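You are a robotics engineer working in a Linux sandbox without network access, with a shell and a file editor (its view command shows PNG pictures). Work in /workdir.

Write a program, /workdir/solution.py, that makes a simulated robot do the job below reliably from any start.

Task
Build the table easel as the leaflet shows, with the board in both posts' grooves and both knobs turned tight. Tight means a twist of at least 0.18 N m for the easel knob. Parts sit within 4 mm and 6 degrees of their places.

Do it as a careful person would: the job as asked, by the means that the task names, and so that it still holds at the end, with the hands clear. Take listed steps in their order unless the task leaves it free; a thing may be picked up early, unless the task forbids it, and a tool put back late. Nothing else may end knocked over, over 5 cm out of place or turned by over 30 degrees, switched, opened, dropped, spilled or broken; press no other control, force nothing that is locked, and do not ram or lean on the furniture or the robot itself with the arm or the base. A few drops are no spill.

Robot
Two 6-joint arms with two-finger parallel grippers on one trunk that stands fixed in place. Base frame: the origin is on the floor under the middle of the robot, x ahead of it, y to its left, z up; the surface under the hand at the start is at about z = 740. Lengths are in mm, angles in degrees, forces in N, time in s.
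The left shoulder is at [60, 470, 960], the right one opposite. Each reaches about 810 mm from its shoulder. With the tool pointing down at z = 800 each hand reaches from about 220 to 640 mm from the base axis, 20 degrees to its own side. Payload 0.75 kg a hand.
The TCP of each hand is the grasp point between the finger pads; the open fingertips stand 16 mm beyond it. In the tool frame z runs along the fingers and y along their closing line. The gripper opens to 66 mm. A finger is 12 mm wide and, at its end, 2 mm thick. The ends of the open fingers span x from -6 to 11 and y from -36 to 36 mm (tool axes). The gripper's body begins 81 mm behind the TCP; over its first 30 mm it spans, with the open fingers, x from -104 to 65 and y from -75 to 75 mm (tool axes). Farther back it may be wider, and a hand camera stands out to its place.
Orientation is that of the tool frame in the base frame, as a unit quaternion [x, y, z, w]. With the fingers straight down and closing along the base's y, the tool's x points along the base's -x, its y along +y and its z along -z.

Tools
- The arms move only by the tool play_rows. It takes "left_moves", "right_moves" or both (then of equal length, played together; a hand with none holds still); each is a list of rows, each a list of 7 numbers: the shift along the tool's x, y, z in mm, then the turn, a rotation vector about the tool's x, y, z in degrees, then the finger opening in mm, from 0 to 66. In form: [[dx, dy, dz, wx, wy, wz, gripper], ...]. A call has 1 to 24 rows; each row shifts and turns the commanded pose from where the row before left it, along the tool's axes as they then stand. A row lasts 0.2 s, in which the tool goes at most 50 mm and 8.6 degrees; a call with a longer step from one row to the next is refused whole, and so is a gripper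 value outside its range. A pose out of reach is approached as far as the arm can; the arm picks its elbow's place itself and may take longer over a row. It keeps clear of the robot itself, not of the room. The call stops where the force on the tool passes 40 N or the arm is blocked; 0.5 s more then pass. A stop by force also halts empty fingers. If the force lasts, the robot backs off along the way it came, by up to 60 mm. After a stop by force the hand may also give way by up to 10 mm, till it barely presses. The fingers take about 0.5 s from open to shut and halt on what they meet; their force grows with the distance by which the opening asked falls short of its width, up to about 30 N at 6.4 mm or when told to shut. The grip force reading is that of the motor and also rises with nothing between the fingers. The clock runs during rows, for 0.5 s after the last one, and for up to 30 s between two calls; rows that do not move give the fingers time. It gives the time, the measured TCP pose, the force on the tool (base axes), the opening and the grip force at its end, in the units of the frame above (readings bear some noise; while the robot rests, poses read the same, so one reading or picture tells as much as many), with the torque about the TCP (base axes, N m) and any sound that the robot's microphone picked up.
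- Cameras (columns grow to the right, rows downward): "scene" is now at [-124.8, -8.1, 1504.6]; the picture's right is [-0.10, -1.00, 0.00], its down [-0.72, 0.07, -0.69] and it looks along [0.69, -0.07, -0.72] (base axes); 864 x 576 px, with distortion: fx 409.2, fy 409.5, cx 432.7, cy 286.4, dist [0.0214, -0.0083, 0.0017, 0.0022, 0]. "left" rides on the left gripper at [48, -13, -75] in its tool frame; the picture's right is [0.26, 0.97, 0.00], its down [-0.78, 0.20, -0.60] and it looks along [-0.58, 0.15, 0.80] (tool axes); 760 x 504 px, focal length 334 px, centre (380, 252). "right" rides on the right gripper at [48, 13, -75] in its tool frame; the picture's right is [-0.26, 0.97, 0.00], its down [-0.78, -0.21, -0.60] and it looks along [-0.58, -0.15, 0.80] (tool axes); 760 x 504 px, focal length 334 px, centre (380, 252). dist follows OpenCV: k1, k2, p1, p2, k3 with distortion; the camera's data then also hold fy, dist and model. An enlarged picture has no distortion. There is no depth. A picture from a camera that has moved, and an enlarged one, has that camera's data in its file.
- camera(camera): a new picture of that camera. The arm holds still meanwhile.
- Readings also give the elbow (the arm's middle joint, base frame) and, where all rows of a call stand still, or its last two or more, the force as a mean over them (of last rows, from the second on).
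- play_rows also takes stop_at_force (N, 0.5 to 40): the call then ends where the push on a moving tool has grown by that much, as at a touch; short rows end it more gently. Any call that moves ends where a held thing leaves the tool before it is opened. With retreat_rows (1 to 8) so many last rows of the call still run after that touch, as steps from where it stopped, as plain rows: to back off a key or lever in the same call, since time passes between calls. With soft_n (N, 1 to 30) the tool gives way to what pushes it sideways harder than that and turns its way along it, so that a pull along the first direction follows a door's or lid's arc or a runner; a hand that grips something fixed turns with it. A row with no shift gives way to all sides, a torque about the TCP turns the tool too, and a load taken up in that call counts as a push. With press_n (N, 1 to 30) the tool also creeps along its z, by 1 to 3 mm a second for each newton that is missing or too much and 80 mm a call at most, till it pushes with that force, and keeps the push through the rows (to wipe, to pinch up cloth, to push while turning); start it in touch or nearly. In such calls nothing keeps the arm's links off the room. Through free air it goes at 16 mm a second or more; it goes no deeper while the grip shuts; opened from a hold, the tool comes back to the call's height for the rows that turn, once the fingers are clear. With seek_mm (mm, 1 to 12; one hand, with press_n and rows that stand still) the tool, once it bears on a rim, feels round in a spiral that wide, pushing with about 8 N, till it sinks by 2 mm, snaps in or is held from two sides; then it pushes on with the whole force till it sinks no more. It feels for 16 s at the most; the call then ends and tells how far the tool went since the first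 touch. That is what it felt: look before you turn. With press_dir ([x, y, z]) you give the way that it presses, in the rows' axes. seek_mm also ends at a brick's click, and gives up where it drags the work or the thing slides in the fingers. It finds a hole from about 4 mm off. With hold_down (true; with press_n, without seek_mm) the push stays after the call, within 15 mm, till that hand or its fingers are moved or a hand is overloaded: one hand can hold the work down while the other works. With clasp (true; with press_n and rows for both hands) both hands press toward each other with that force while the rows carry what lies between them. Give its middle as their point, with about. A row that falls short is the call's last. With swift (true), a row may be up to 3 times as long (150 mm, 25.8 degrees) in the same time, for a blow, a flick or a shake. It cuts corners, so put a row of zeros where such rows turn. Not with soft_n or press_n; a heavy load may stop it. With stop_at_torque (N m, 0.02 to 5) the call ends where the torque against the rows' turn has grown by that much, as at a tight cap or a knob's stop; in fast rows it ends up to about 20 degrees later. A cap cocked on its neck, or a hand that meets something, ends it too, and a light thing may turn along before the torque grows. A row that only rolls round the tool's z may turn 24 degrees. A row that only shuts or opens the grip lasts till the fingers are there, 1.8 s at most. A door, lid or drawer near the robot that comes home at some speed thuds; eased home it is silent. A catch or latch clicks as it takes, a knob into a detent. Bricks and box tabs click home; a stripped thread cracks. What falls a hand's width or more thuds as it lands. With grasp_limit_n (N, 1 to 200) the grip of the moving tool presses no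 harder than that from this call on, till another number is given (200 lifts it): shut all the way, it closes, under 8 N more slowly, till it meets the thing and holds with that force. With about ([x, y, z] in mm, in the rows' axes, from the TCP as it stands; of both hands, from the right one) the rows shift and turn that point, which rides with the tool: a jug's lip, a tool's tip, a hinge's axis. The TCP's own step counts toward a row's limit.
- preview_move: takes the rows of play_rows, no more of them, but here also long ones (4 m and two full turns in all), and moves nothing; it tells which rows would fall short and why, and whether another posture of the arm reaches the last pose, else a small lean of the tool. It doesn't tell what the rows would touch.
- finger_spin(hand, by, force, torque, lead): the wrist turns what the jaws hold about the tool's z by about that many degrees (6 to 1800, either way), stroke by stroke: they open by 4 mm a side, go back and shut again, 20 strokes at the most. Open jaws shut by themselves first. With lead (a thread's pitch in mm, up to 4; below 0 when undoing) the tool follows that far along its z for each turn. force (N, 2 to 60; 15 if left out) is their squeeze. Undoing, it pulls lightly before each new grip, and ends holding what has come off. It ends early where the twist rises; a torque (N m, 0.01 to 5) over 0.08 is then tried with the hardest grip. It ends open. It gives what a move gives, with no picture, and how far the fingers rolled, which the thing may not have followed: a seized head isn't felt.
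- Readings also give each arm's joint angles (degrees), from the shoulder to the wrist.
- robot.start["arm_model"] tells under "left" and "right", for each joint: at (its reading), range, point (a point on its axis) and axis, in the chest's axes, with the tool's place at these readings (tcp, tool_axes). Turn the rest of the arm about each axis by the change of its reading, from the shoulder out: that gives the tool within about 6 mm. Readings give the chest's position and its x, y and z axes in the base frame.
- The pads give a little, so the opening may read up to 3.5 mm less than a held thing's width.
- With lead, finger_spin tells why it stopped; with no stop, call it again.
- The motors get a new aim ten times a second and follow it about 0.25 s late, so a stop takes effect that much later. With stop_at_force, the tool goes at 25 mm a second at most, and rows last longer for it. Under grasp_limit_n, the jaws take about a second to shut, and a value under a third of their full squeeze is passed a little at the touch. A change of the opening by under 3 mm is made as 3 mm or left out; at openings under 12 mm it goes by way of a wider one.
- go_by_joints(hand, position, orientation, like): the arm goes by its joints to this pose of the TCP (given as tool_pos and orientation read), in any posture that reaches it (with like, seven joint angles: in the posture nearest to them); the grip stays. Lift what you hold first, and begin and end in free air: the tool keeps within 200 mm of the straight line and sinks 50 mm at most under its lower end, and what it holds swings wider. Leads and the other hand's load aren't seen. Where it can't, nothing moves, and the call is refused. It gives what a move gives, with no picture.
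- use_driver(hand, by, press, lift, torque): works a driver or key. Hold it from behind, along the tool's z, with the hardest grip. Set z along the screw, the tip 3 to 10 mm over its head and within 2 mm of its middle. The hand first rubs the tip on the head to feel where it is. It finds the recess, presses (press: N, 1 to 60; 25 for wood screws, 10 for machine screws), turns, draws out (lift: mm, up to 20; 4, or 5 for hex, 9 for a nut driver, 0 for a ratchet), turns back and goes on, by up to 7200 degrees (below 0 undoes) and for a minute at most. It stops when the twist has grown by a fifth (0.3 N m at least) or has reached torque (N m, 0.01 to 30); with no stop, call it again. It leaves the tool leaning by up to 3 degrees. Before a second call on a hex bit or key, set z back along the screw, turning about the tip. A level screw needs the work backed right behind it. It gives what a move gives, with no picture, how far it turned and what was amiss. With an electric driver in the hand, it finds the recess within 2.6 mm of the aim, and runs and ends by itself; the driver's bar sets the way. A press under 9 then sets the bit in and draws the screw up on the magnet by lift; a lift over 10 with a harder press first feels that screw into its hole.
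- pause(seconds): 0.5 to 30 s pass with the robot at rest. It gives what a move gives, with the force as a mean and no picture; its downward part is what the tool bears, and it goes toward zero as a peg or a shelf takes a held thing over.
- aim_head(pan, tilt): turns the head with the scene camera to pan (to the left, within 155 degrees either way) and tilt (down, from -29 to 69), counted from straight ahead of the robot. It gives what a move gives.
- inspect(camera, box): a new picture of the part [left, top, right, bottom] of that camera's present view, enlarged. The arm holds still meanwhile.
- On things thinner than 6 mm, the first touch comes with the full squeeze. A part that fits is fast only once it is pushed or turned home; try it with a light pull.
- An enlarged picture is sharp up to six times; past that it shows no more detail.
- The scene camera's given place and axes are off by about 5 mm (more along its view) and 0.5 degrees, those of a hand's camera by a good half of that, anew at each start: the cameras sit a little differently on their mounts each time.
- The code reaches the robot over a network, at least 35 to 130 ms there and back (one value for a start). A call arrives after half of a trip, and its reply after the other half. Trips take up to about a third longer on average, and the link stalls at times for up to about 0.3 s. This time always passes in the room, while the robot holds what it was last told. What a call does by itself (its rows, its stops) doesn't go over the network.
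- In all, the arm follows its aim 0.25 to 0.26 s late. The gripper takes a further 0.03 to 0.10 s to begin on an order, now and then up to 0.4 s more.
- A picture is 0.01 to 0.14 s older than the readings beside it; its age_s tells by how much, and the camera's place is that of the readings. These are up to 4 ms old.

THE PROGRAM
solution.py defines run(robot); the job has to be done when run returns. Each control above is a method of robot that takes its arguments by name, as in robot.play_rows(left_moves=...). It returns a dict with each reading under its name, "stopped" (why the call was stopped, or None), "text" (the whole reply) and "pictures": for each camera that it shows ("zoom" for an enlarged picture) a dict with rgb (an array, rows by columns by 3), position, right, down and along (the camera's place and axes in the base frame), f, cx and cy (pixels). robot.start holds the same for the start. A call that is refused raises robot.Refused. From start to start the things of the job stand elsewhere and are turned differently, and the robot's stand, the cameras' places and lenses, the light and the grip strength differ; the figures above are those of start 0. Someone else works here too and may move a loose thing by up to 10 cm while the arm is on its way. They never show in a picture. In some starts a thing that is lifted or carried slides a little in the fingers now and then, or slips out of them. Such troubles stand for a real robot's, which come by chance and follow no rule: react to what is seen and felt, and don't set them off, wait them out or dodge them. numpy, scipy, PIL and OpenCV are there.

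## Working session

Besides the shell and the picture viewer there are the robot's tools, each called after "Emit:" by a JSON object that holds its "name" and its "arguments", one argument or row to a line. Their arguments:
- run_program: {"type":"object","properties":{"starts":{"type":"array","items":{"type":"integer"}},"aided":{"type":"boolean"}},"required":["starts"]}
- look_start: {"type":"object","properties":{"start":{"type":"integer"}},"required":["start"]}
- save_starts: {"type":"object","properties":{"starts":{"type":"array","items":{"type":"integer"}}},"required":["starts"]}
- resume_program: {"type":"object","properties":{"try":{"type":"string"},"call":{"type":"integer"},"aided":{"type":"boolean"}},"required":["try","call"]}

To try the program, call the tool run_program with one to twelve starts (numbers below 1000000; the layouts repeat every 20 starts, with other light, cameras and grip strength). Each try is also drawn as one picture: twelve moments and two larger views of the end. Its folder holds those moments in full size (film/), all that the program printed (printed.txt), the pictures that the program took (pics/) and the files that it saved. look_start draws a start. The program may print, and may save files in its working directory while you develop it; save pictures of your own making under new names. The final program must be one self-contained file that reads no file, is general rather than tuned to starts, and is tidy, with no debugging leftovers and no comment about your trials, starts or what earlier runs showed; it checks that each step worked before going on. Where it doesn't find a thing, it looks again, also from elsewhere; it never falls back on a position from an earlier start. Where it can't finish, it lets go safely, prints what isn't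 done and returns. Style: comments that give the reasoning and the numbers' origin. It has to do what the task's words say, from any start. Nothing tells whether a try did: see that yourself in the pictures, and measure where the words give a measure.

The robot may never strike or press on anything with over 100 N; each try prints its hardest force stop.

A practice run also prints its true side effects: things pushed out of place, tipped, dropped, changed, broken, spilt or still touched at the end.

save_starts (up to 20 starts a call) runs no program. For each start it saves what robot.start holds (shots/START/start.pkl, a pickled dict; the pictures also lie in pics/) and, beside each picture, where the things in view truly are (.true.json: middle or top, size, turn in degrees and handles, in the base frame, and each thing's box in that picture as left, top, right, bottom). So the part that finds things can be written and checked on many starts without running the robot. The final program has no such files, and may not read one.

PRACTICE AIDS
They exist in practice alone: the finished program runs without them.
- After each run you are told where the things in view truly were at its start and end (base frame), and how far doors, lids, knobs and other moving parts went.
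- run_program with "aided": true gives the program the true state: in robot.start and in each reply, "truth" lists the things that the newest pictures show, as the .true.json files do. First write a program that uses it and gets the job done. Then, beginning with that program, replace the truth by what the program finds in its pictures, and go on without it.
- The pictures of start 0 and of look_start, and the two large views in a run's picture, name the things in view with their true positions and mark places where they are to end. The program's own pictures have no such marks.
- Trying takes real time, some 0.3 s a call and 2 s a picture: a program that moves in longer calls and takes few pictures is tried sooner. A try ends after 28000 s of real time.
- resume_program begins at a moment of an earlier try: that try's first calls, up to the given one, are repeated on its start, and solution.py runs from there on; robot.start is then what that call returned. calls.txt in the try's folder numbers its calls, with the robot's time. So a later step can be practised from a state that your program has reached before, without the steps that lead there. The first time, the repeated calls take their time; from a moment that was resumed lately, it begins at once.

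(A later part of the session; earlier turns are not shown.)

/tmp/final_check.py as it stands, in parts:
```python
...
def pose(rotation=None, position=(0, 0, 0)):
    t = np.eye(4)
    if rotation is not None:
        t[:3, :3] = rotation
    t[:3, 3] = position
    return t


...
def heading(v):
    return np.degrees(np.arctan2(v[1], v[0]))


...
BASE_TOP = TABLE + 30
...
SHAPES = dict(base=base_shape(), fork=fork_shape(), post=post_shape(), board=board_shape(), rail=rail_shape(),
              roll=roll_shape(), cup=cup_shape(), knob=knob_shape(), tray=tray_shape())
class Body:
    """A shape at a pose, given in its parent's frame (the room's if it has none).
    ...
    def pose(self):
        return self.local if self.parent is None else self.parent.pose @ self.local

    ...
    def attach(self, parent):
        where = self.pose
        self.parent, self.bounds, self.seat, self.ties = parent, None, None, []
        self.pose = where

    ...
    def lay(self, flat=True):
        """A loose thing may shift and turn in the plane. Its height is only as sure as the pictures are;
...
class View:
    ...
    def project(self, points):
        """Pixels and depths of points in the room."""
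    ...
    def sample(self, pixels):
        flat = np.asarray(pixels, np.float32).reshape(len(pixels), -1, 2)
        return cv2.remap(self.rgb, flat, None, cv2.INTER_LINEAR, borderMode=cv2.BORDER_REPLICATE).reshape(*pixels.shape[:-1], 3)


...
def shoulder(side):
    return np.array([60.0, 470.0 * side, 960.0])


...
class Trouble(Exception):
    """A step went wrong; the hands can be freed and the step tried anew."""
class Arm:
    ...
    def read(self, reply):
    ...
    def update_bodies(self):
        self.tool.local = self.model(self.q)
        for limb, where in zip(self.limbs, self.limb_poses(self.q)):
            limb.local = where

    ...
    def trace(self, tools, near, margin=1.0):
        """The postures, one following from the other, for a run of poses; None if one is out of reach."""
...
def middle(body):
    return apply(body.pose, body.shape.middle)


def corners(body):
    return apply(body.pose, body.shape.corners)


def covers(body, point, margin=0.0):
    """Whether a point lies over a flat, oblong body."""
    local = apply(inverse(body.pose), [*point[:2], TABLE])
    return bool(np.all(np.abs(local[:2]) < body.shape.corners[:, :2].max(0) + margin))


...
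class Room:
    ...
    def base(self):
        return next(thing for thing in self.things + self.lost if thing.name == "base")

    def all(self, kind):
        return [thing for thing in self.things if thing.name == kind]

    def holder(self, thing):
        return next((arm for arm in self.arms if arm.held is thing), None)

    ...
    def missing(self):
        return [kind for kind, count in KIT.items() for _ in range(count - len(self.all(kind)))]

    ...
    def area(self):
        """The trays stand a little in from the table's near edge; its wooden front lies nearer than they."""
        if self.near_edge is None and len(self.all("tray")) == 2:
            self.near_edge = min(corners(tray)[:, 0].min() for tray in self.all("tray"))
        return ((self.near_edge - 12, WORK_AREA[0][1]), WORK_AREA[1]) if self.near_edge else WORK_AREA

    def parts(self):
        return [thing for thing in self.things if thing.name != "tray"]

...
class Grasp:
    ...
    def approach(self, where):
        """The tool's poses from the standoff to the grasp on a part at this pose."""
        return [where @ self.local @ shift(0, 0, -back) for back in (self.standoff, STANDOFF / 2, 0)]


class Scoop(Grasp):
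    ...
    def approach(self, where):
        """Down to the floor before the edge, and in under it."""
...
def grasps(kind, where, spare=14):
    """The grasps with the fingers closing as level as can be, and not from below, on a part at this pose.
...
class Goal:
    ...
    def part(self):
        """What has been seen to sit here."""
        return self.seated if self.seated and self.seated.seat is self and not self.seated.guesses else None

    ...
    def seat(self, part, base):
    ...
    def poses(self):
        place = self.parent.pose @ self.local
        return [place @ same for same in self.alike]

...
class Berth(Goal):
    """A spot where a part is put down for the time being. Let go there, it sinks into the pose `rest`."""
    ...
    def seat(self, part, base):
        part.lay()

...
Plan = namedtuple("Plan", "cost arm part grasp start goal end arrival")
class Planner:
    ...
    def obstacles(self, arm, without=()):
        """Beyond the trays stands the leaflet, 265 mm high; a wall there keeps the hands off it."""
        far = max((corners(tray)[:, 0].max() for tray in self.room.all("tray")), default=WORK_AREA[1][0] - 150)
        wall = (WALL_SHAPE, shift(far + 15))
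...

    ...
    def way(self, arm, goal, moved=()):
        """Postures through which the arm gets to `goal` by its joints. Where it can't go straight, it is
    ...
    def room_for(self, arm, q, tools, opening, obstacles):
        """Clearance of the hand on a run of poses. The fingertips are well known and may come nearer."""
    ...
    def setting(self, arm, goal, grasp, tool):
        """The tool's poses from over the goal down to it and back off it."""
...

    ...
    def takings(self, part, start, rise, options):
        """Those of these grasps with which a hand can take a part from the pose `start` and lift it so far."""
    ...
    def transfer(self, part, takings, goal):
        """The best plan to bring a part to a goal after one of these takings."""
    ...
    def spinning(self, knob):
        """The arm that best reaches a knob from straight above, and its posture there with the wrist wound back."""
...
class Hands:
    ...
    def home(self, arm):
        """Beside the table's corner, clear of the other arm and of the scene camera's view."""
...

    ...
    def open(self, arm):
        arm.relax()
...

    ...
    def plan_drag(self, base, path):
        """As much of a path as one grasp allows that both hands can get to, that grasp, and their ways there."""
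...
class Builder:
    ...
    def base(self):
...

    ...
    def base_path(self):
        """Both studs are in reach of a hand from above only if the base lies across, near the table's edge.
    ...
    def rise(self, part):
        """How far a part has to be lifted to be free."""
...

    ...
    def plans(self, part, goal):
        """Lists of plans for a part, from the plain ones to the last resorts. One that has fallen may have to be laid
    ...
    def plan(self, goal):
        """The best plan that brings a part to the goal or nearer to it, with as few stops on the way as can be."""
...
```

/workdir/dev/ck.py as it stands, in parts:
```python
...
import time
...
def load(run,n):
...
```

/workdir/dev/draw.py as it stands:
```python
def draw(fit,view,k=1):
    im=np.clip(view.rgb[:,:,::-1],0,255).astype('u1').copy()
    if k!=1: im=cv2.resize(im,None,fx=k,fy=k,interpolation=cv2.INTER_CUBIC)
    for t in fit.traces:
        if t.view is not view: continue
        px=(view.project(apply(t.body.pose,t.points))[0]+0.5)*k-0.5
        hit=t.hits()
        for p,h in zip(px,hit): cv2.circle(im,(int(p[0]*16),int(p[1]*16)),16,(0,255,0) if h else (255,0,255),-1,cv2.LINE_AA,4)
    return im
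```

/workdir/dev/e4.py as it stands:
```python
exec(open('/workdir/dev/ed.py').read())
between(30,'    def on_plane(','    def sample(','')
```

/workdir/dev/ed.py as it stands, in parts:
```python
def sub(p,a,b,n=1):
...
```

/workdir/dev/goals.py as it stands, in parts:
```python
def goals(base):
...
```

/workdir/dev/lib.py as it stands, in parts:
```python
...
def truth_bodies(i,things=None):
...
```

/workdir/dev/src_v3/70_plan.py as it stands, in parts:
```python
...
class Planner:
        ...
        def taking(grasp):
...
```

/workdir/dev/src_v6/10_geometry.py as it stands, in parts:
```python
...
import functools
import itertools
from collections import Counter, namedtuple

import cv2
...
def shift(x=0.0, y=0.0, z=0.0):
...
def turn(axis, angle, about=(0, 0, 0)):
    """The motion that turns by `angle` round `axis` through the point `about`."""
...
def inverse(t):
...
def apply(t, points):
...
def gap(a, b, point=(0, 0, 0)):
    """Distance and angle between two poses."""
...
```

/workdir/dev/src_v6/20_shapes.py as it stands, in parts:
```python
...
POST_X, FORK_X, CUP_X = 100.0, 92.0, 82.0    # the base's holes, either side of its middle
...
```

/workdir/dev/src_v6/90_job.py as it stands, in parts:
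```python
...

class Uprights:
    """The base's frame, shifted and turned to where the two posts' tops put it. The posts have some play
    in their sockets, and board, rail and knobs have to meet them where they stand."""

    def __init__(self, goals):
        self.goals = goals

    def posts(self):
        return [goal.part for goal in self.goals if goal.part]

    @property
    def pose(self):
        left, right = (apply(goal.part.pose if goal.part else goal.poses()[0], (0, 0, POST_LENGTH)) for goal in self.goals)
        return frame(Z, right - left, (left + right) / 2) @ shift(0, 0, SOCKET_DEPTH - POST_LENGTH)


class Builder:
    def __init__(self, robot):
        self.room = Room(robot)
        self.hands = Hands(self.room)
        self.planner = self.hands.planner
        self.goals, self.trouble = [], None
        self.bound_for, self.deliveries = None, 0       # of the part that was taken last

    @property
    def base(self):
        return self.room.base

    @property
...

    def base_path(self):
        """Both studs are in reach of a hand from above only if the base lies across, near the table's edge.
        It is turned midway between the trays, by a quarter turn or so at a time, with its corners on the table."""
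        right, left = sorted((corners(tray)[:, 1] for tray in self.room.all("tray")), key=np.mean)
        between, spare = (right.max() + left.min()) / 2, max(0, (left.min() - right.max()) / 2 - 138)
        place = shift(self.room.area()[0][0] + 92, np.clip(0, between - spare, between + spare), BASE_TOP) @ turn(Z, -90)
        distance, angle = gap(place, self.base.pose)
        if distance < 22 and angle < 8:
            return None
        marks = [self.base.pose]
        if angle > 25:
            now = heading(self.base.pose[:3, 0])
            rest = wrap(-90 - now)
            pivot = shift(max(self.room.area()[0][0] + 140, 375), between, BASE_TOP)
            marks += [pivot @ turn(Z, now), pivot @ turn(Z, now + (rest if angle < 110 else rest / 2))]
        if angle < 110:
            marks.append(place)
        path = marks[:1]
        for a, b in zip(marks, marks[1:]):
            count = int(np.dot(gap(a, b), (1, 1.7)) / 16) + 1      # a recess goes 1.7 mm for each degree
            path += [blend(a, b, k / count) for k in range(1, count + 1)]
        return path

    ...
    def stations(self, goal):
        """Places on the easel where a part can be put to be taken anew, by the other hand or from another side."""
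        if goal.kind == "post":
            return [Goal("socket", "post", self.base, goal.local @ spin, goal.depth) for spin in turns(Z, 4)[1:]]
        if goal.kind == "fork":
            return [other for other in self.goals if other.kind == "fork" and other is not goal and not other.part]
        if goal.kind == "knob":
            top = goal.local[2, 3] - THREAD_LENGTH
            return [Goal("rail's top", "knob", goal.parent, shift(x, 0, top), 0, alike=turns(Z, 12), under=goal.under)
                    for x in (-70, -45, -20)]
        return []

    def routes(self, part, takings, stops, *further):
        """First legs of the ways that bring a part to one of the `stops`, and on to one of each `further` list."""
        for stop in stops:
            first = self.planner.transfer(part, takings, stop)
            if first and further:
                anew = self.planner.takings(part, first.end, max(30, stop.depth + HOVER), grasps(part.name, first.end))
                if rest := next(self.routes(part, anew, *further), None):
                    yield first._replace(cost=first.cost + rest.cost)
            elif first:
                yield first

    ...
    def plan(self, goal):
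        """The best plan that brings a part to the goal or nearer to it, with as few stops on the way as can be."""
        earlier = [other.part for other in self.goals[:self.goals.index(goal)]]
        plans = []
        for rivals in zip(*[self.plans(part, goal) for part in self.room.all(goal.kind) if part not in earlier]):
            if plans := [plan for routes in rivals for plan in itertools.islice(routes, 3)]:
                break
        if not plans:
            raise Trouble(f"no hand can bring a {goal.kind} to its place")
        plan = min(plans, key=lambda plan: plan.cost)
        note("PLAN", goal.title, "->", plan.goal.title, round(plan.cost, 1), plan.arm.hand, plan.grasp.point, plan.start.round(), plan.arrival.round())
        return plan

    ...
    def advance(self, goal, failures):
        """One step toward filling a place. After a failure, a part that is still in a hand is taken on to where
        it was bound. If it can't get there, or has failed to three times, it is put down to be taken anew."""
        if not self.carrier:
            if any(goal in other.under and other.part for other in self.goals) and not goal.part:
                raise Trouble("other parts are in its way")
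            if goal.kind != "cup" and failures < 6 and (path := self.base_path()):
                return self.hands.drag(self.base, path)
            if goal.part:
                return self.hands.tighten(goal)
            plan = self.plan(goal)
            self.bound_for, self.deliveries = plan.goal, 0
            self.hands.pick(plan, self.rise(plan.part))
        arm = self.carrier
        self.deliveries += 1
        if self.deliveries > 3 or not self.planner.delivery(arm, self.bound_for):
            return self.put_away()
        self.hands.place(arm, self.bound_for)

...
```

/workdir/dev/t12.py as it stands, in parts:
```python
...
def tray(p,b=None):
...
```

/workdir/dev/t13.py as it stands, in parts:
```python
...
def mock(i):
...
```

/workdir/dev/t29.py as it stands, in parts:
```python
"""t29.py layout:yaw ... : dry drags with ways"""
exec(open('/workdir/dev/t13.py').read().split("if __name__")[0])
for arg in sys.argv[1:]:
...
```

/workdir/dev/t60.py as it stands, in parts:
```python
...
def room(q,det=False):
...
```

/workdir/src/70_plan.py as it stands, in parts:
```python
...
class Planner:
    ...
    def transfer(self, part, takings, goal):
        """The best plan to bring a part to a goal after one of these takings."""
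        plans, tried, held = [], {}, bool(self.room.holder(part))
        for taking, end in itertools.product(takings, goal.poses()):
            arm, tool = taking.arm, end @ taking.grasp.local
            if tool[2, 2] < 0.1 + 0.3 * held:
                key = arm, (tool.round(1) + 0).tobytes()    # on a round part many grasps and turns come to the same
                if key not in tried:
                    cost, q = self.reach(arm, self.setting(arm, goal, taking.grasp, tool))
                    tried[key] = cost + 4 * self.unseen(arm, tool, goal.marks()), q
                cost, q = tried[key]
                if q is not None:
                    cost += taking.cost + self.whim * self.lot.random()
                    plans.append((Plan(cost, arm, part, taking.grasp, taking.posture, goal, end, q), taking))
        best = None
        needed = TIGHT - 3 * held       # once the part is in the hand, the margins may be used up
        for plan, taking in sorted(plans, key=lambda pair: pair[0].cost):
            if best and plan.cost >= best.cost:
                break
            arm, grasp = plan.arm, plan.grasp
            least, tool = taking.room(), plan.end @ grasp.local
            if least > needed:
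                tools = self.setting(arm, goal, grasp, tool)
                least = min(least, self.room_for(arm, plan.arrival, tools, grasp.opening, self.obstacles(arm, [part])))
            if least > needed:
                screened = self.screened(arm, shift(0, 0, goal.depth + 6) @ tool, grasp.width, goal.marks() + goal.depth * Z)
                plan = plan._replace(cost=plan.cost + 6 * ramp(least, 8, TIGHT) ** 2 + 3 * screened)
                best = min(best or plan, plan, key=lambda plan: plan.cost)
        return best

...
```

```bash
cd /workdir; grep -l "\.plan(" dev/*.py | while read f; do echo "$f: $(head -1 $f)"; done; cat > dev/t63.py <<'EOF'
exec(open('/workdir/dev/lib.py').read())
for i in range(20):
    T=truth_bodies(i); tr=sorted([t for t in T if t.name=='tray'],key=lambda t:t.pose[1,3]); b=[t for t in T if t.name=='base'][0]
    print(i,b.pose[:2,3].round(),round(heading(b.pose[:3,0])),*[(t.pose[:2,3].round(),round(heading(t.pose[:3,0]))) for t in tr],'near',round(min(corners(t)[:,0].min() for t in tr)),'between',round((corners(tr[0])[:,1].max()+corners(tr[1])[:,1].min())/2),'gap',round(corners(tr[1])[:,1].min()-corners(tr[0])[:,1].max()))
EOF
python3 dev/t63.py; for d in runs/027_start*; do echo $d $(cat $d/printed.txt | tr '\n' ' '); done
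```

```text
dev/e6.py: def experiment(B):
dev/e7.py: def experiment(B):
dev/final_out.py: import functools
dev/t13.py: exec(open('/workdir/dev/lib.py').read())
dev/t43.py: exec(open('/workdir/dev/ck.py').read())
0 [418. -96.] -93 (array([ 432., -418.]), 1) (array([441., 230.]), -5) near 264 between -99 gap 351
1 [453. -17.] 5 (array([ 440., -310.]), 0) (array([447., 312.]), 9) near 262 between -11 gap 318
2 [425. -73.] -86 (array([ 440., -360.]), 0) (array([458., 252.]), 0) near 275 between -54 gap 332
3 [393.  -9.] 80 (array([ 446., -327.]), -6) (array([453., 332.]), 0) near 267 between 11 gap 363
4 [447. -62.] -100 (array([ 446., -361.]), -1) (array([433., 276.]), 2) near 263 between -44 gap 348
5 [379. -62.] -88 (array([ 439., -361.]), -1) (array([444., 265.]), -3) near 272 between -51 gap 335
6 [456.  53.] -1 (array([ 435., -251.]), 3) (array([467., 357.]), -3) near 263 between 53 gap 311
7 [405. -83.] -4 (array([ 399., -364.]), -2) (array([412., 261.]), 5) near 229 between -56 gap 325
8 [453.  44.] -168 (array([ 443., -266.]), -3) (array([434., 388.]), 5) near 257 between 58 gap 352
9 [476.  -2.] -93 (array([ 490., -310.]), 0) (array([488., 335.]), 9) near 303 between 0 gap 341
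10 [502.  -8.] 13 (array([ 493., -317.]), 0) (array([497., 311.]), 5) near 320 between -10 gap 334
11 [437. -60.] -89 (array([ 440., -360.]), 0) (array([440., 242.]), -4) near 266 between -65 gap 311
12 [473.  50.] -87 (array([ 490., -260.]), 0) (array([509., 389.]), 4) near 325 between 59 gap 358
13 [445. -27.] 9 (array([ 430., -369.]), -3) (array([439., 270.]), 6) near 258 between -54 gap 334
14 [465. -54.] -81 (array([ 439., -358.]), 1) (array([441., 279.]), -5) near 264 between -45 gap 340
15 [413.  -6.] -83 (array([ 440., -310.]), 0) (array([433., 321.]), -4) near 259 between 0 gap 340
runs/027_start117 The easel is built. calls 819 wall 2620 s
runs/027_start201 The easel is built. calls 898 wall 2762 s
runs/027_start206 The easel is built. calls 1048 wall 3064 s
runs/027_start211 The easel is built. calls 901 wall 3015 s
runs/027_start214 The easel is built. calls 911 wall 2912 s
runs/027_start218 Not done: left fork, paper roll, left post, right post, board, rail, left knob, right knob, right cup, left cup. Last trouble: no hand can bring a fork to its place. calls 213 wall 2262 s
runs/027_start219 The easel is built. calls 803 wall 2612 s
runs/027_start220
runs/027_start222 The easel is built. calls 847 wall 3203 s
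runs/027_start229 The easel is built. calls 921 wall 2915 s
runs/027_start232 The easel is built. calls 895 wall 2919 s
runs/027_start237 Not done: board, rail, left knob, right knob, right cup, left cup. Last trouble: the board doesn't go in. calls 1547 wall 4264 sTraceback (most recent call last):
  File "/workdir/dev/t63.py", line 4, in <module>
    print(i,b.pose[:2,3].round(),round(heading(b.pose[:3,0])),*[(t.pose[:2,3].round(),round(heading(t.pose[:3,0]))) for t in tr],'near',round(min(corners(t)[:,0].min() for t in tr)),'between',round((corners(tr[0])[:,1].max()+corners(tr[1])[:,1].min())/2),'gap',round(corners(tr[1])[:,1].min()-corners(tr[0])[:,1].max()))
                                                                                                                                                                                                                                         ~~^^^
IndexError: list index out of range
```

```bash
cd /workdir; cat dev/t13.py; echo ------; cat dev/t43.py; ls -la --time-style=full-iso runs/027_start*/printed.txt runs/027_start*/solution.py | awk '{print $7,$9}' | sort; for i in 16 17 18 19; do python3 -c "
import json
print($i,[(t['name'],[round(v) for v in t['centre'][:2]],round(t['yaw'])) for t in json.load(open('/workdir/shots/$i/pics/000_scene.true.json'))['things'] if 'tray' in t['name'] or 'base' in t['name']])"; done
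```

```text
exec(open('/workdir/dev/lib.py').read())
import time
note=lambda *a:print("    ",*a[1:7],end="") if a[0]=="PLAN" else None
checkpoint=trace_fit=lambda *a:None
class R: pass
def mock(i):
    r=R(); r.start=pickle.load(open(f'/workdir/shots/{i}/start.pkl','rb')); B=Builder(r); room=B.room
    for a in room.arms:
        a.camera.local=inverse(forward(a.side,a.q))@stated_pose(r.start['pictures'][a.hand]); a.q=B.hands.home(a); a.update_bodies()
    room.things=truth_bodies(i); p=r.start['pictures']['scene']; room.whole=View(p,room.head,stated_pose(p)); B.list_goals(); return B
def dry(i):
    B=mock(i); room=B.room; P=B.planner; print('start',i)
    if room.missing(): print('   missing',room.missing()); return
    while (path:=B.base_path()):
        t=time.time()
        while not P.drag(B.base,path): path=path[:-2]; assert len(path)>1
        B.base.pose=path[-1]; print('    drag %.1fs'%(time.time()-t),len(path),path[-1][:2,3])
    for g in B.goals:
        while not g.part:
            t=time.time()
            try: p=B.plan(g)
            except Trouble as e:
                print('   FAIL',g.title,e); part=[x for x in room.all(g.kind) if all(x is not o.part for o in B.goals)][0]; part.pose=g.poses()[0]; g.seat(part,B.base); break
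            t1=time.time(); a=p.arm; a.opening=p.grasp.opening; n=[]
            try:
                n.append(len(P.way(a,p.start))); tools=p.grasp.approach(p.part.pose); tools.append(shift(0,0,B.rise(p.part))@tools[-1]); a.q=a.trace(tools,p.start)[-1]; a.opening=p.grasp.width; a.update_bodies()
                p.part.attach(a.tool); p.part.local=inverse(p.grasp.local); a.held=p.part
                n.append(len(P.way(a,p.arrival))); a.held=None; p.part.parent=None; p.part.local=p.end
                a.q=a.trace(P.setting(a,p.goal,p.grasp,p.end@p.grasp.local),p.arrival)[-1]; a.opening=p.grasp.opening; a.update_bodies()
                n.append(len(P.way(a,B.hands.home(a))))
            except Trouble as e: print('   FAIL way',n,e)
            a.held=None; p.part.parent=None; p.part.local=p.end; a.q=B.hands.home(a); a.update_bodies()
            print('         plan %.1fs ways %.1fs'%(t1-t,time.time()-t1),n,'z',(p.end@p.grasp.local)[:3,2])
            p.goal.seat(p.part,B.base)
if __name__=='__main__':
  for i in map(int,sys.argv[1:]): dry(i)
------
exec(open('/workdir/dev/ck.py').read())
for run,n in [(a.split(':')[0],int(a.split(':')[1])) for a in sys.argv[1:]]:
    B=load('023_start'+run,n)
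    notes=[l for l in open('/workdir/runs/023_start%s/notes.txt'%run) if 'no hand' in l and int(l[1:l.index(']')])>=n-12]
    kind=notes[0].split('bring a ')[1].split()[0]
    goal=next(g for g in B.goals if g.kind==kind and not g.part)
    for a in B.room.arms: a.q=B.hands.home(a); a.update_bodies()
    print('==',run,n,goal.title,[(middle(p).round(),p.pose[:3,2].round(1)) for p in B.room.all(kind) if not p.seat])
    cnt=[0]; tr=Planner.transfer.__get__(B.planner)
    def T(*a): cnt[0]+=1; return tr(*a)
    B.planner.transfer=T
    for leg in range(4):
        t=time.time(); cnt[0]=0
        try: p=B.plan(goal)
        except Trouble as e: print(e,round(time.time()-t),cnt); break
        print('   ',round(time.time()-t),'s',cnt,apply(p.end,p.part.shape.middle).round(),p.end[:3,2].round(1),flush=True)
        if p.goal is goal: break
        p.part.pose=p.end; p.goal.seat(p.part,B.base)
21:17:26.157864831 runs/027_start214/solution.py
21:17:28.561249708 runs/027_start229/solution.py
21:17:28.641833293 runs/027_start201/solution.py
21:17:29.049693529 runs/027_start232/solution.py
21:18:05.625186029 runs/027_start222/solution.py
21:18:08.689778696 runs/027_start237/solution.py
21:18:09.378143235 runs/027_start219/solution.py
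21:18:10.955757687 runs/027_start218/solution.py
21:18:42.088999985 runs/027_start211/solution.py
21:18:45.324768553 runs/027_start220/solution.py
21:18:45.660662443 runs/027_start220/printed.txt
21:18:46.379707290 runs/027_start117/solution.py
21:18:48.228223430 runs/027_start206/solution.py
21:55:54.081816418 runs/027_start218/printed.txt
22:01:42.978839122 runs/027_start219/printed.txt
22:02:27.707854789 runs/027_start117/printed.txt
22:03:31.826335105 runs/027_start201/printed.txt
22:05:58.787221365 runs/027_start214/printed.txt
22:06:03.948220247 runs/027_start229/printed.txt
22:06:08.662494366 runs/027_start232/printed.txt
22:08:57.974383665 runs/027_start211/printed.txt
22:09:53.403963841 runs/027_start206/printed.txt
22:11:29.703634561 runs/027_start222/printed.txt
22:29:13.978489545 runs/027_start237/printed.txt
16 [('easel base', [434, -1], -6), ('easel tray', [489, 287], -89)]
17 [('easel base', [462, 83], -93), ('easel tray', [454, 416], -94), ('easel tray', [448, -210], -91)]
18 [('easel base', [443, -53], 176), ('easel tray', [492, 304], -88), ('easel tray', [499, -308], -89)]
19 [('easel base', [438, 47], -96), ('easel tray', [450, 371], -93), ('easel tray', [444, -257], -91)]
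```

```bash
cd /workdir; sed -n 1,30p src/10_geometry.py; python3 - <<'EOF'
exec(open('/workdir/dev/ed.py').read())
sub(70,'''        plans, tried, held = [], {}, bool(self.room.holder(part))
''','''        plans, tried, rooms, held = [], {}, {}, bool(self.room.holder(part))
''')
sub(70,'''                    plans.append((Plan(cost, arm, part, taking.grasp, taking.posture, goal, end, q), taking))
''','''                    plans.append((Plan(cost, arm, part, taking.grasp, taking.posture, goal, end, q), taking, key))
''')
sub(70,'''        for plan, taking in sorted(plans, key=lambda pair: pair[0].cost):
''','''        for plan, taking, key in sorted(plans, key=lambda entry: entry[0].cost):
''')
sub(70,'''            least, tool = taking.room(), plan.end @ grasp.local
            if least > needed:
                tools = self.setting(arm, goal, grasp, tool)
                least = min(least, self.room_for(arm, plan.arrival, tools, grasp.opening, self.obstacles(arm, [part])))
            if least > needed:
''','''            tool = plan.end @ grasp.local
            if key not in rooms and taking.room() > needed:
                tools = self.setting(arm, goal, grasp, tool)
                rooms[key] = self.room_for(arm, plan.arrival, tools, grasp.opening, self.obstacles(arm, [part]))
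            if rooms.get(key, -np.inf) > needed and (least := min(rooms[key], taking.room())) > needed:
''')
sub(90,'''        if goal.kind == "fork":
            return [other for other in self.goals if other.kind == "fork" and other is not goal and not other.part]
''','''        if goal.kind in ("fork", "cup"):
            return [other for other in self.goals if other.kind == goal.kind and other is not goal and not other.part]
''')
sub(90,'''        for stop in stops:
            first = self.planner.transfer(part, takings, stop)
''','''        for stop in itertools.takewhile(lambda _: time.process_time() < self.deadline, stops):
            first = self.planner.transfer(part, takings, stop)
''')
sub(90,'''        plans = []
        for rivals in''','''        plans, self.deadline = [], time.process_time() + self.PONDERING
        for rivals in''')
sub(90,'''class Builder:
    def __init__(self, robot):
''','''class Builder:
    PONDERING = 240.0       # s for a plan; a plain one takes a few, but the ways with two stops are all but endless

    def __init__(self, robot):
''')
sub(90,'''        self.goals, self.trouble = [], None
''','''        self.goals, self.trouble, self.deadline = [], None, None
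''')
sub(10,'import itertools\n','import itertools\nimport time\n')
EOF
cat > dev/t64.py <<'EOF'
"""dry run of the whole plan on saved layouts (N) and on shuffled ones (rN)"""
s=open('/workdir/dev/t13.py').read(); exec(s[:s.index('def dry')])
note=lambda *a:None
def layout(tag):
    if tag[0]!='r':
        i=int(tag); B=mock(i)
        for j in range(i+200,i+260,20):
            if B.room.missing() and os.path.exists(f'/workdir/shots/{j}'): B=mock(j)
        if 'tray' in B.room.missing():
            t=B.room.all('tray')[0]; T=[x for x in B.room.all('rail')][0]
            B.room.things.append(Body('tray',SHAPES['tray'],shift(t.pose[0,3],t.pose[1,3]-620*np.sign(t.pose[1,3]),t.pose[2,3])))
        return B
    rng=np.random.default_rng(int(tag[1:]))
    while True:
        B=mock(int(rng.integers(20)))
        if not B.room.missing(): break
    R=B.room; trays=sorted(R.all('tray'),key=lambda t:t.pose[1,3]); x=rng.uniform(395,510); mid=rng.choice([rng.uniform(-110,110),rng.choice([-1,1])*rng.uniform(70,115)]); half=rng.uniform(300,330)
    groups=[[t for t in R.things if t is tr or t.name not in('tray','base') and covers(tr,middle(t))] for tr in trays]
    for tr,g,s in zip(trays,groups,(-1,1)):
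        m=shift(x+rng.uniform(-10,15),mid+s*half,tr.pose[2,3])@turn(Z,rng.uniform(-7,8))@inverse(tr.pose)
        for t in g: t.pose=m@t.pose
    R.base.pose=shift(x+rng.uniform(-55,15),mid+rng.uniform(-20,20),BASE_TOP)@turn(Z,rng.choice([-90,0,180,90])+rng.uniform(-12,12))
    for a in R.arms: a.errors[:15]=rng.normal(0,1,15)*np.r_[.5,.3,.3,2.4,1.5,3,8,5,2,.2,.3,.2,.3,.3,.3]; a.q=B.hands.home(a); a.update_bodies()
    return B
def put(a,q,opening=None):
    a.q=q; a.update_bodies()
    if opening is not None: a.opening=opening
    for f,s in zip(a.fingers,(-1,1)): f.local=shift(0,s*a.opening/2)
def dry(tag):
    B=layout(tag); room=B.room; P=B.planner; H=B.hands; out=[]; t0=time.process_time(); rng=np.random.default_rng(len(tag)+int(tag.lstrip('r')))
    if room.missing(): return print(tag,'missing',room.missing())
    for t in room.parts(): t.lay()
    out.append('base %s %d'%(B.base.pose[:2,3].round(),heading(B.base.pose[:3,0])))
    for leg in range(6):
        if not (path:=B.base_path()): break
        try: path=H.plan_drag(B.base,path)[0]
        except Trouble as e: out.append('FAILDRAG'); break
        B.base.pose=shift(*rng.normal(0,3,2))@path[-1]@turn(Z,rng.normal(0,1))
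    out.append('-%d-> %s'%(leg,B.base.pose[:2,3].round()))
    for g in B.goals:
        fails=0; legs=[]
        while not g.part:
            t=time.process_time(); P.whim=2*fails
            try:
                if fails>3 or len(legs)>6: raise Trouble('')
                p=B.plan(g)
            except Trouble as e:
                legs.append('FAIL'); part=[x for x in room.all(g.kind) if all(x is not o.part for o in B.goals[:B.goals.index(g)])][0]; part.pose=g.poses()[0]; g.seat(part,B.base); break
            a=p.arm; was=(p.part.parent,p.part.local); n=0
            try:
                put(a,a.q,p.grasp.opening); P.way(a,p.start); n=1
                tools=p.grasp.approach(p.part.pose); tools.append(shift(0,0,B.rise(p.part)+p.grasp.extra_rise)@tools[-1]); put(a,a.trace(tools,p.start)[-1],p.grasp.width)
                p.part.attach(a.tool); p.part.local=inverse(p.grasp.local); a.held=p.part
                P.way(a,p.arrival); n=2; a.held=None; p.part.parent=None; p.part.local=p.end; was=(None,p.end)
                put(a,a.trace(P.setting(a,p.goal,p.grasp,p.end@p.grasp.local),p.arrival)[-1],p.grasp.opening)
                P.way(a,H.home(a))
            except Trouble as e: legs.append('NOWAY%d'%n); fails+=1
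            a.held=None; p.part.parent,p.part.local=was; put(a,H.home(a))
            if n==2:
                p.goal.seat(p.part,B.base); dt=time.process_time()-t
                legs.append(a.hand[0]+'%d'%p.cost+('' if p.goal is g else '>'+p.goal.title[:4])+('(%ds)'%dt if dt>40 else ''))
        if g.kind=='knob':
            try:
                a,q=P.spinning(g.part); put(a,a.q,54); P.way(a,q); legs.append('s%s%d'%(a.hand[0],q[2])); put(a,q); P.way(a,H.home(a))
            except Trouble as e: legs.append('FAILSPIN')
            for a in room.arms: put(a,H.home(a))
        out.append(g.kind[:2]+':'+','.join(legs))
    rail=B.rail.part; across=[x for x in grasps('rail',rail.pose) if x.axis[1]]
    out.append('shove' if P.transfer(rail,P.takings(rail,rail.pose,0,across),Berth('rail',rail.pose)) else 'NOSHOVE')
    print(tag,*out,'%ds'%(time.process_time()-t0),flush=True)
if __name__=='__main__':
  for tag in sys.argv[1:]: dry(tag)
EOF
export OMP_NUM_THREADS=1; (python3 -u dev/t64.py 0 17 8 12 7 13 4 5 10 3 > dev/o1.txt 2>&1 &) ; (python3 -u dev/t64.py r1 r2 r3 r4 r5 r6 r7 r8 r9 r10 > dev/o2.txt 2>&1 &) ; sleep 420; cat dev/o1.txt dev/o2.txt
```

```text
import contextlib
import functools
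import itertools
from collections import Counter, namedtuple

import cv2
import numpy as np
from scipy.linalg import block_diag
from scipy.spatial import ConvexHull
from scipy.spatial.transform import Rotation

# ---------------------------------------------------------------------------
# Geometry. Poses are 4 x 4 matrices, lengths mm, angles degrees.
# ---------------------------------------------------------------------------

X, Y, Z = np.eye(3)


def unit(v):
    v = np.asarray(v, float)
    return v / (np.linalg.norm(v, axis=-1, keepdims=True) + 1e-12)


def pose(rotation=None, position=(0, 0, 0)):
    t = np.eye(4)
    if rotation is not None:
        t[:3, :3] = rotation
    t[:3, 3] = position
    return t

0 base [418. -96.] -92 -1-> [345. -59.] fo:l10 fo:l5 ro:r2 po:r6(42s) po:r7>sock,r1 bo:l26 ra:r4 kn:r2,sl52 kn:r0,sr84 cu:l11 cu:l4 shove 131s
17 base [462.  83.] -92 -1-> [359.  74.] fo:l6 fo:l6 ro:r5 po:r9 po:r9>sock,r1 bo:l16 ra:r8 kn:r5,sl85 kn:r0,sr40 cu:l3 cu:l3 shove 79s
8 base [453.  44.] -167 -1-> [335.  21.] fo:l6 fo:l6 ro:r2 po:r4 po:r6>sock,r1 bo:l17 ra:r5 kn:r4,sl78 kn:r0,sr68 cu:l4 cu:l4 shove 111s
r1 base [502. -77.] -4 -1-> [414. -69.] fo:l11>left,r3 fo:l8 ro:r2 po:r6 po:r8>sock,r1 bo:FAIL ra:r5 kn:r2,FAILSPIN kn:r0,sr73 cu:l8(49s) cu:l3 shove 133s
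r2 base [414.  55.] -175 -1-> [323.  42.] fo:l7 fo:l5 ro:r3 po:r4 po:r7>sock,r1 bo:l16 ra:r6 kn:r4,sl86 kn:r0,sr63 cu:l4(66s) cu:l4 shove 154s
r3 base [395.  75.] 2 -1-> [326.  48.] fo:l6 fo:l5 ro:r4 po:r5 po:r6>sock,r1 bo:l16 ra:r6 kn:r5,sl84 kn:r0,sr57 cu:l4 cu:l4 shove 82s
```

```bash
cd /workdir; ps aux | grep -v grep | grep t64; cat dev/o1.txt dev/o2.txt
```

```text
0 base [418. -96.] -92 -1-> [345. -59.] fo:l10 fo:l5 ro:r2 po:r6(42s) po:r7>sock,r1 bo:l26 ra:r4 kn:r2,sl52 kn:r0,sr84 cu:l11 cu:l4 shove 131s
17 base [462.  83.] -92 -1-> [359.  74.] fo:l6 fo:l6 ro:r5 po:r9 po:r9>sock,r1 bo:l16 ra:r8 kn:r5,sl85 kn:r0,sr40 cu:l3 cu:l3 shove 79s
8 base [453.  44.] -167 -1-> [335.  21.] fo:l6 fo:l6 ro:r2 po:r4 po:r6>sock,r1 bo:l17 ra:r5 kn:r4,sl78 kn:r0,sr68 cu:l4 cu:l4 shove 111s
12 base [473.  50.] -86 -1-> [407.  15.] fo:l9 fo:l6 ro:r3 po:r9 po:r9>sock,r1 bo:l22 ra:r6 kn:r5,sl59 kn:r0,sr51 cu:l4(52s) cu:l3 shove 146s
7 base [405. -83.] -3 -1-> [304. -35.] fo:l7 fo:l5 ro:r2 po:r4 po:r7>sock,r1 bo:l17 ra:r4 kn:r2,sl68 kn:r0,sr87 cu:l15 cu:l4 shove 103s
r1 base [502. -77.] -4 -1-> [414. -69.] fo:l11>left,r3 fo:l8 ro:r2 po:r6 po:r8>sock,r1 bo:FAIL ra:r5 kn:r2,FAILSPIN kn:r0,sr73 cu:l8(49s) cu:l3 shove 133s
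r2 base [414.  55.] -175 -1-> [323.  42.] fo:l7 fo:l5 ro:r3 po:r4 po:r7>sock,r1 bo:l16 ra:r6 kn:r4,sl86 kn:r0,sr63 cu:l4(66s) cu:l4 shove 154s
r3 base [395.  75.] 2 -1-> [326.  48.] fo:l6 fo:l5 ro:r4 po:r5 po:r6>sock,r1 bo:l16 ra:r6 kn:r5,sl84 kn:r0,sr57 cu:l4 cu:l4 shove 82s
r4 base [462. 104.] 178 -1-> [372.  89.] fo:l6 fo:l6 ro:r6 po:r11 po:r13>sock,r4 bo:l16 ra:r8 kn:l6,sl82 kn:r0,sr31 cu:l3 cu:l3(61s) shove 182s
```

```bash
cd /workdir; cat > dev/t65.py <<'EOF'
"""reach margin for the board and the knobs, by the base's place"""
s=open('/workdir/dev/t64.py').read(); exec(s[:s.index('def dry')])
B=layout(sys.argv[1]); R=B.room; P=B.planner
for t in R.parts(): t.lay()
for g in B.goals[:5]:
    part=[x for x in R.all(g.kind) if not x.seat][0]; part.pose=g.poses()[0]; g.seat(part,B.base)
board=R.all('board')[0]; tk=P.takings(board,board.pose,30,grasps('board',board.pose))
for x in (345,380,395,410):
    row=[]
    for y in (-80,-65,-50,-35,-20):
        B.base.pose=shift(x,y,BASE_TOP)@turn(Z,-90); p=P.transfer(board,tk,B.goals[5])
        class K: pose=B.goals[7].poses()[0]
        try: e=P.spinning(K)[1][2]
        except Trouble: e=0
        row.append('d%d %s k%d'%(np.hypot(x-60,470-y),'%d/e%d'%(p.cost,p.arrival[2]) if p else '--',e))
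    print(x,*['%-18s'%r for r in row],flush=True)
EOF
OMP_NUM_THREADS=1 timeout 560 python3 -u dev/t65.py 12; cat dev/o1.txt dev/o2.txt | cut -c1-220
```

```text
0 base [418. -96.] -92 -1-> [345. -59.] fo:l10 fo:l5 ro:r2 po:r6(42s) po:r7>sock,r1 bo:l26 ra:r4 kn:r2,sl52 kn:r0,sr84 cu:l11 cu:l4 shove 131s
17 base [462.  83.] -92 -1-> [359.  74.] fo:l6 fo:l6 ro:r5 po:r9 po:r9>sock,r1 bo:l16 ra:r8 kn:r5,sl85 kn:r0,sr40 cu:l3 cu:l3 shove 79s
8 base [453.  44.] -167 -1-> [335.  21.] fo:l6 fo:l6 ro:r2 po:r4 po:r6>sock,r1 bo:l17 ra:r5 kn:r4,sl78 kn:r0,sr68 cu:l4 cu:l4 shove 111s
12 base [473.  50.] -86 -1-> [407.  15.] fo:l9 fo:l6 ro:r3 po:r9 po:r9>sock,r1 bo:l22 ra:r6 kn:r5,sl59 kn:r0,sr51 cu:l4(52s) cu:l3 shove 146s
7 base [405. -83.] -3 -1-> [304. -35.] fo:l7 fo:l5 ro:r2 po:r4 po:r7>sock,r1 bo:l17 ra:r4 kn:r2,sl68 kn:r0,sr87 cu:l15 cu:l4 shove 103s
r1 base [502. -77.] -4 -1-> [414. -69.] fo:l11>left,r3 fo:l8 ro:r2 po:r6 po:r8>sock,r1 bo:FAIL ra:r5 kn:r2,FAILSPIN kn:r0,sr73 cu:l8(49s) cu:l3 shove 133s
r2 base [414.  55.] -175 -1-> [323.  42.] fo:l7 fo:l5 ro:r3 po:r4 po:r7>sock,r1 bo:l16 ra:r6 kn:r4,sl86 kn:r0,sr63 cu:l4(66s) cu:l4 shove 154s
r3 base [395.  75.] 2 -1-> [326.  48.] fo:l6 fo:l5 ro:r4 po:r5 po:r6>sock,r1 bo:l16 ra:r6 kn:r5,sl84 kn:r0,sr57 cu:l4 cu:l4 shove 82s
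r4 base [462. 104.] 178 -1-> [372.  89.] fo:l6 fo:l6 ro:r6 po:r11 po:r13>sock,r4 bo:l16 ra:r8 kn:l6,sl82 kn:r0,sr31 cu:l3 cu:l3(61s) shove 182sTraceback (most recent call last):
  File "/workdir/dev/t65.py", line 2, in <module>
    s=open('/workdir/dev/t64.py').read(); exec(s[:s.index('def dry')])
                                          ~~~~^^^^^^^^^^^^^^^^^^^^^^^^
  File "<string>", line 2
    s=open('/workdir/dev/t13.py').read(); exec(s[:s.index('
                                                          ^
SyntaxError: unterminated string literal (detected at line 2)
```

View /workdir/runs/027_start220/pics/820_zoom.png

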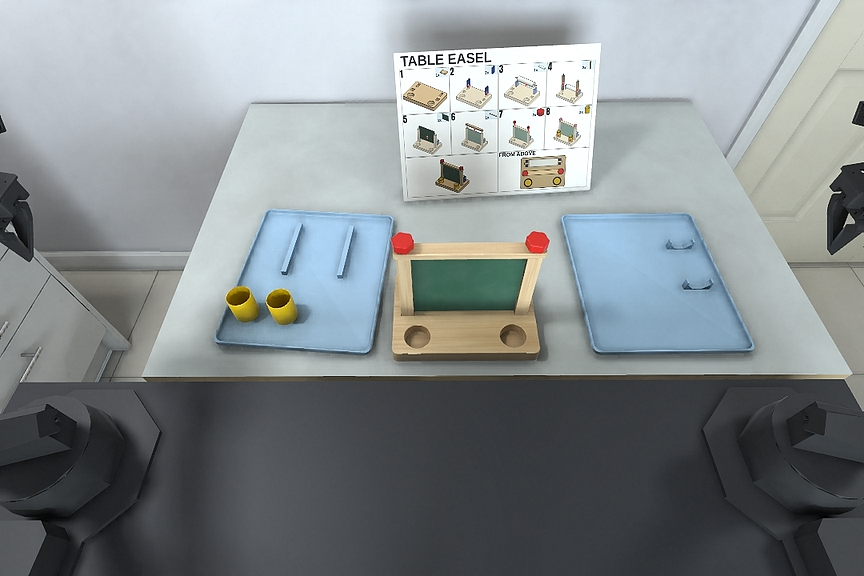

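```bash
cd /workdir; sed -i "s/exec(s\[:s.index('def dry')\])/exec(s[:s.rindex('def dry')])/" dev/t65.py; OMP_NUM_THREADS=1 timeout 560 python3 -u dev/t65.py 12; tail -n +6 dev/o1.txt | cut -c1-220; tail -n +5 dev/o2.txt | cut -c1-220
```

```text
345 d619 27/e37 k42    d606 26/e45 k49    d592 23/e37 k55    d579 21/e37 k60    d566 18/e38 k65   
380 d636 -- k24        d623 31/e30 k37    d610 27/e39 k45    d597 26/e45 k51    d585 23/e38 k57   
395 d643 -- k0         d631 41/e12 k28    d618 30/e31 k39    d606 27/e40 k46    d593 26/e46 k52   
410 d651 -- k0         d639 -- k0         d626 39/e18 k31    d614 30/e32 k40    d602 27/e40 k47   
```

```bash
cd /workdir; grep -n "skin" src/20_shapes.py src/10_geometry.py | head; grep -n "def tray_shape" -A14 src/20_shapes.py; python3 - <<'EOF'
exec(open('/workdir/dev/ed.py').read())
between(90,'    def base_path(self):','        marks = [self.base.pose]','''    def base_place(self):
        """Both studs are in reach of a hand from above only if the base lies across, near the table's edge, and as
        nearly before the robot as the trays allow with 8 mm to spare. Its front lines up with theirs. Where that
        leaves the arms stretched it comes up to 25 mm nearer; the table's edge is some 40 mm before the trays."""
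        x = self.room.area()[0][0] + 92
        rims = (apply(tray.pose, tray.shape.skin) for tray in self.room.all("tray"))
        right, left = sorted((rim[rim[:, 0] < max(x + 110, rim[:, 0].min() + 30), 1] for rim in rims), key=np.mean)
        between, spare = (right.max() + left.min()) / 2, max(0, (left.min() - right.max()) / 2 - 138)
        y = np.clip(0, between - spare, between + spare)
        return shift(x - min(1.8 * stretch(x, y), 25), y, BASE_TOP) @ turn(Z, -90)

    def base_path(self):
        """The base is turned midway between the trays, by a quarter turn or so at a time, with its corners on the table.
        A drag ends within some 4 mm of its aim; the more it takes, the less is asked of it."""
        place = self.base_place()
        distance, angle = gap(place, self.base.pose)
        if distance < 22 and angle < 8 and stretch(*self.base.pose[:2, 3]) < stretch(*place[:2, 3]) + 4 + 2 * self.drags:
            return None
''')
sub(90,'''            pivot = shift(max(''','''            right, left = sorted((corners(tray)[:, 1] for tray in self.room.all("tray")), key=np.mean)
            pivot = shift(max(''')
sub(90,'''375), between, BASE_TOP)''','''375), (right.max() + left.min()) / 2, BASE_TOP)''')
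sub(90,'''(path := self.base_path()):
                return''','''(path := self.base_path()):
                self.drags += 1
                return''')
sub(90,'''        self.goals, self.trouble, self.deadline = [], None, None
''','''        self.goals, self.trouble, self.deadline, self.drags = [], None, None, 0
''')
sub(90,'''class Uprights:''','''def stretch(x, y):
    """The mm by which a base lying across at this spot is too far off for elbows bent by 45 degrees:
    for the left hand with the board, or for either hand over the stud on its side."""
    ahead, aside, _ = shoulder(1)
    return max(0, np.hypot(x - ahead, aside - y) - 595, np.hypot(x - ahead, aside - POST_X + abs(y)) - 535)


class Uprights:''')
EOF
sed -n '/def base_place/,/# -- the parts/p' src/90_job.py; tail -n +6 dev/o1.txt | cut -c1-220; tail -n +5 dev/o2.txt | cut -c1-220
```

```text
src/20_shapes.py:55:    def skin(self, spacing=9.0):
src/20_shapes.py:131:        self.skin = np.vstack([s.skin() for s in self.solids])
202:def tray_shape():
203-    """Origin under the middle; x along the longer sides."""
204-    rims = [rectangle(330, 6, 0, (0, s * 137)) for s in (-1, 1)] + [rectangle(6, 280, 0, (s * 162, 0)) for s in (-1, 1)]
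205-    s = Shape("tray").prism(rectangle(330, 280, 14), 0, 16, (3.5, 0, 6), pieces=rims)
206-    s.solids.append(Solid(extrude(rectangle(330, 280), 0, TRAY_FLOOR - TABLE)))
207-    return s.finish(creases=False)
208-
209-
210-def block_shape(*pieces):
211-    """A body that is only in the way and isn't looked for."""
212-    s = Shape(None)
213-    s.solids = [Solid(p) for p in pieces]
214-    return s.finish()
215-
216-
    def base_place(self):
        """Both studs are in reach of a hand from above only if the base lies across, near the table's edge, and as
        nearly before the robot as the trays allow with 8 mm to spare. Its front lines up with theirs. Where that
        leaves the arms stretched it comes up to 25 mm nearer; the table's edge is some 40 mm before the trays."""
        x = self.room.area()[0][0] + 92
        rims = (apply(tray.pose, tray.shape.skin) for tray in self.room.all("tray"))
        right, left = sorted((rim[rim[:, 0] < max(x + 110, rim[:, 0].min() + 30), 1] for rim in rims), key=np.mean)
        between, spare = (right.max() + left.min()) / 2, max(0, (left.min() - right.max()) / 2 - 138)
        y = np.clip(0, between - spare, between + spare)
        return shift(x - min(1.8 * stretch(x, y), 25), y, BASE_TOP) @ turn(Z, -90)

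    def base_path(self):
        """The base is turned midway between the trays, by a quarter turn or so at a time, with its corners on the table.
        A drag ends within some 4 mm of its aim; the more it takes, the less is asked of it."""
        place = self.base_place()
        distance, angle = gap(place, self.base.pose)
        if distance < 22 and angle < 8 and stretch(*self.base.pose[:2, 3]) < stretch(*place[:2, 3]) + 4 + 2 * self.drags:
            return None
        marks = [self.base.pose]
        if angle > 25:
            now = heading(self.base.pose[:3, 0])
            rest = wrap(-90 - now)
            right, left = sorted((corners(tray)[:, 1] for tray in self.room.all("tray")), key=np.mean)
            pivot = shift(max(self.room.area()[0][0] + 140, 375), (right.max() + left.min()) / 2, BASE_TOP)
            marks += [pivot @ turn(Z, now), pivot @ turn(Z, now + (rest if angle < 110 else rest / 2))]
        if angle < 110:
            marks.append(place)
        path = marks[:1]
        for a, b in zip(marks, marks[1:]):
            count = int(np.dot(gap(a, b), (1, 1.7)) / 16) + 1      # a recess goes 1.7 mm for each degree
            path += [blend(a, b, k / count) for k in range(1, count + 1)]
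        return path

    # -- the parts
r5 base [479.  72.] -91 -1-> [376.  68.] fo:l6 fo:l5 ro:r5 po:r14 po:r18>sock,r4 bo:l17 ra:r8 kn:r5,sl81 kn:r0,sr31 cu:l3 cu:l3(56s) shove 144s
```

```bash
cd /workdir; pkill -u agent -f dev/t64.py; sed -i 's/aside - POST_X + abs(y)) - 535)/aside - POST_X + abs(y)) - 528)/' src/90_job.py; cat > dev/t66.py <<'EOF'
exec(open('/workdir/dev/ck.py').read())
for a in sys.argv[1:]:
    run,n=a.split(':'); B=load(run,int(n))
    for goal in [g for g in B.goals if not g.part]:
      for leg in range(4):
        t=time.process_time()
        try: p=B.plan(goal)
        except Trouble as e: print(e,round(time.process_time()-t)); break
        print('   ',round(time.process_time()-t),'s',flush=True)
        p.part.pose=p.end; p.goal.seat(p.part,B.base)
        if p.goal is goal: break
EOF
cat > dev/t67.py <<'EOF'
"""table's near edge against the trays', from the start pictures"""
s=open('/workdir/dev/t64.py').read(); exec(s[:s.rindex('def dry')])
for i in range(20):
    B=layout(str(i)); R=B.room; v=R.whole
    near=R.area()[0][0]+12; xs=np.arange(near-90,near-2,1.); found=[]
    for y in (-120,-60,0,60,120):
        p=np.c_[xs,np.full_like(xs,y+R.base.pose[1,3]),np.full_like(xs,740)]; g=v.sample(v.project(p)[0][None])[0].mean(1)
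        found.append(xs[np.argmax(np.diff(g))])
    pl=B.base_place()
    print(i,'near %d edge %d'%(near,np.median(found)),'place',pl[:2,3].round(),'front margin %d'%(pl[0,3]-86-np.median(found)),'stretch %d'%stretch(*pl[:2,3]))
EOF
export OMP_NUM_THREADS=1; (python3 -u dev/t67.py > dev/o2.txt 2>&1 &); timeout 500 python3 -u dev/t66.py 027_start220:758 024_start100:753; cat dev/o2.txt
```

```text
PLAN right cup -> left cup 9.1 left [ 0.  0. 38.] [-37.  28.  99.   1.  71.   6.] [-72.  33.  89.  23.  52.  94.]
    46 s
PLAN right cup -> right cup 4.8 right [ 0.  0. 44.] [ 74.  46.  62. -18.  73. -72.] [ 65.  16. 117. -25.  39. -89.]
    15 s
PLAN left cup -> left cup 4.3 left [ 0.  0. 38.] [-23.  24. 107.  -2.  67.   0.] [-72.  33.  89.  23.  52.  94.]
    13 s
PLAN right cup -> left cup 9.9 left [ 0.  0. 38.] [-33.  20. 113.  11.  63.  27.] [-72.  39.  79.  22.  64.  76.]
    47 s
PLAN right cup -> right cup 5.4 right [ 0.  0. 38.] [ 74.  47.  62. -18.  72. -71.] [ 66.  21. 111. -23.  49. -68.]
    13 s
PLAN left cup -> left cup 4.4 left [ 0.  0. 38.] [-38.  27. 100.   2.  70.   6.] [-71.  34.  88.  23.  52.  96.]
    7 s
0 near 264 edge 223 place [344. -49.] front margin 35 stretch 0
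Traceback (most recent call last):
  File "/workdir/dev/t67.py", line 4, in <module>
    B=layout(str(i)); R=B.room; v=R.whole
  File "<string>", line 6, in layout
  File "<string>", line 7, in mock
TypeError: 'Room' object is not callable
```

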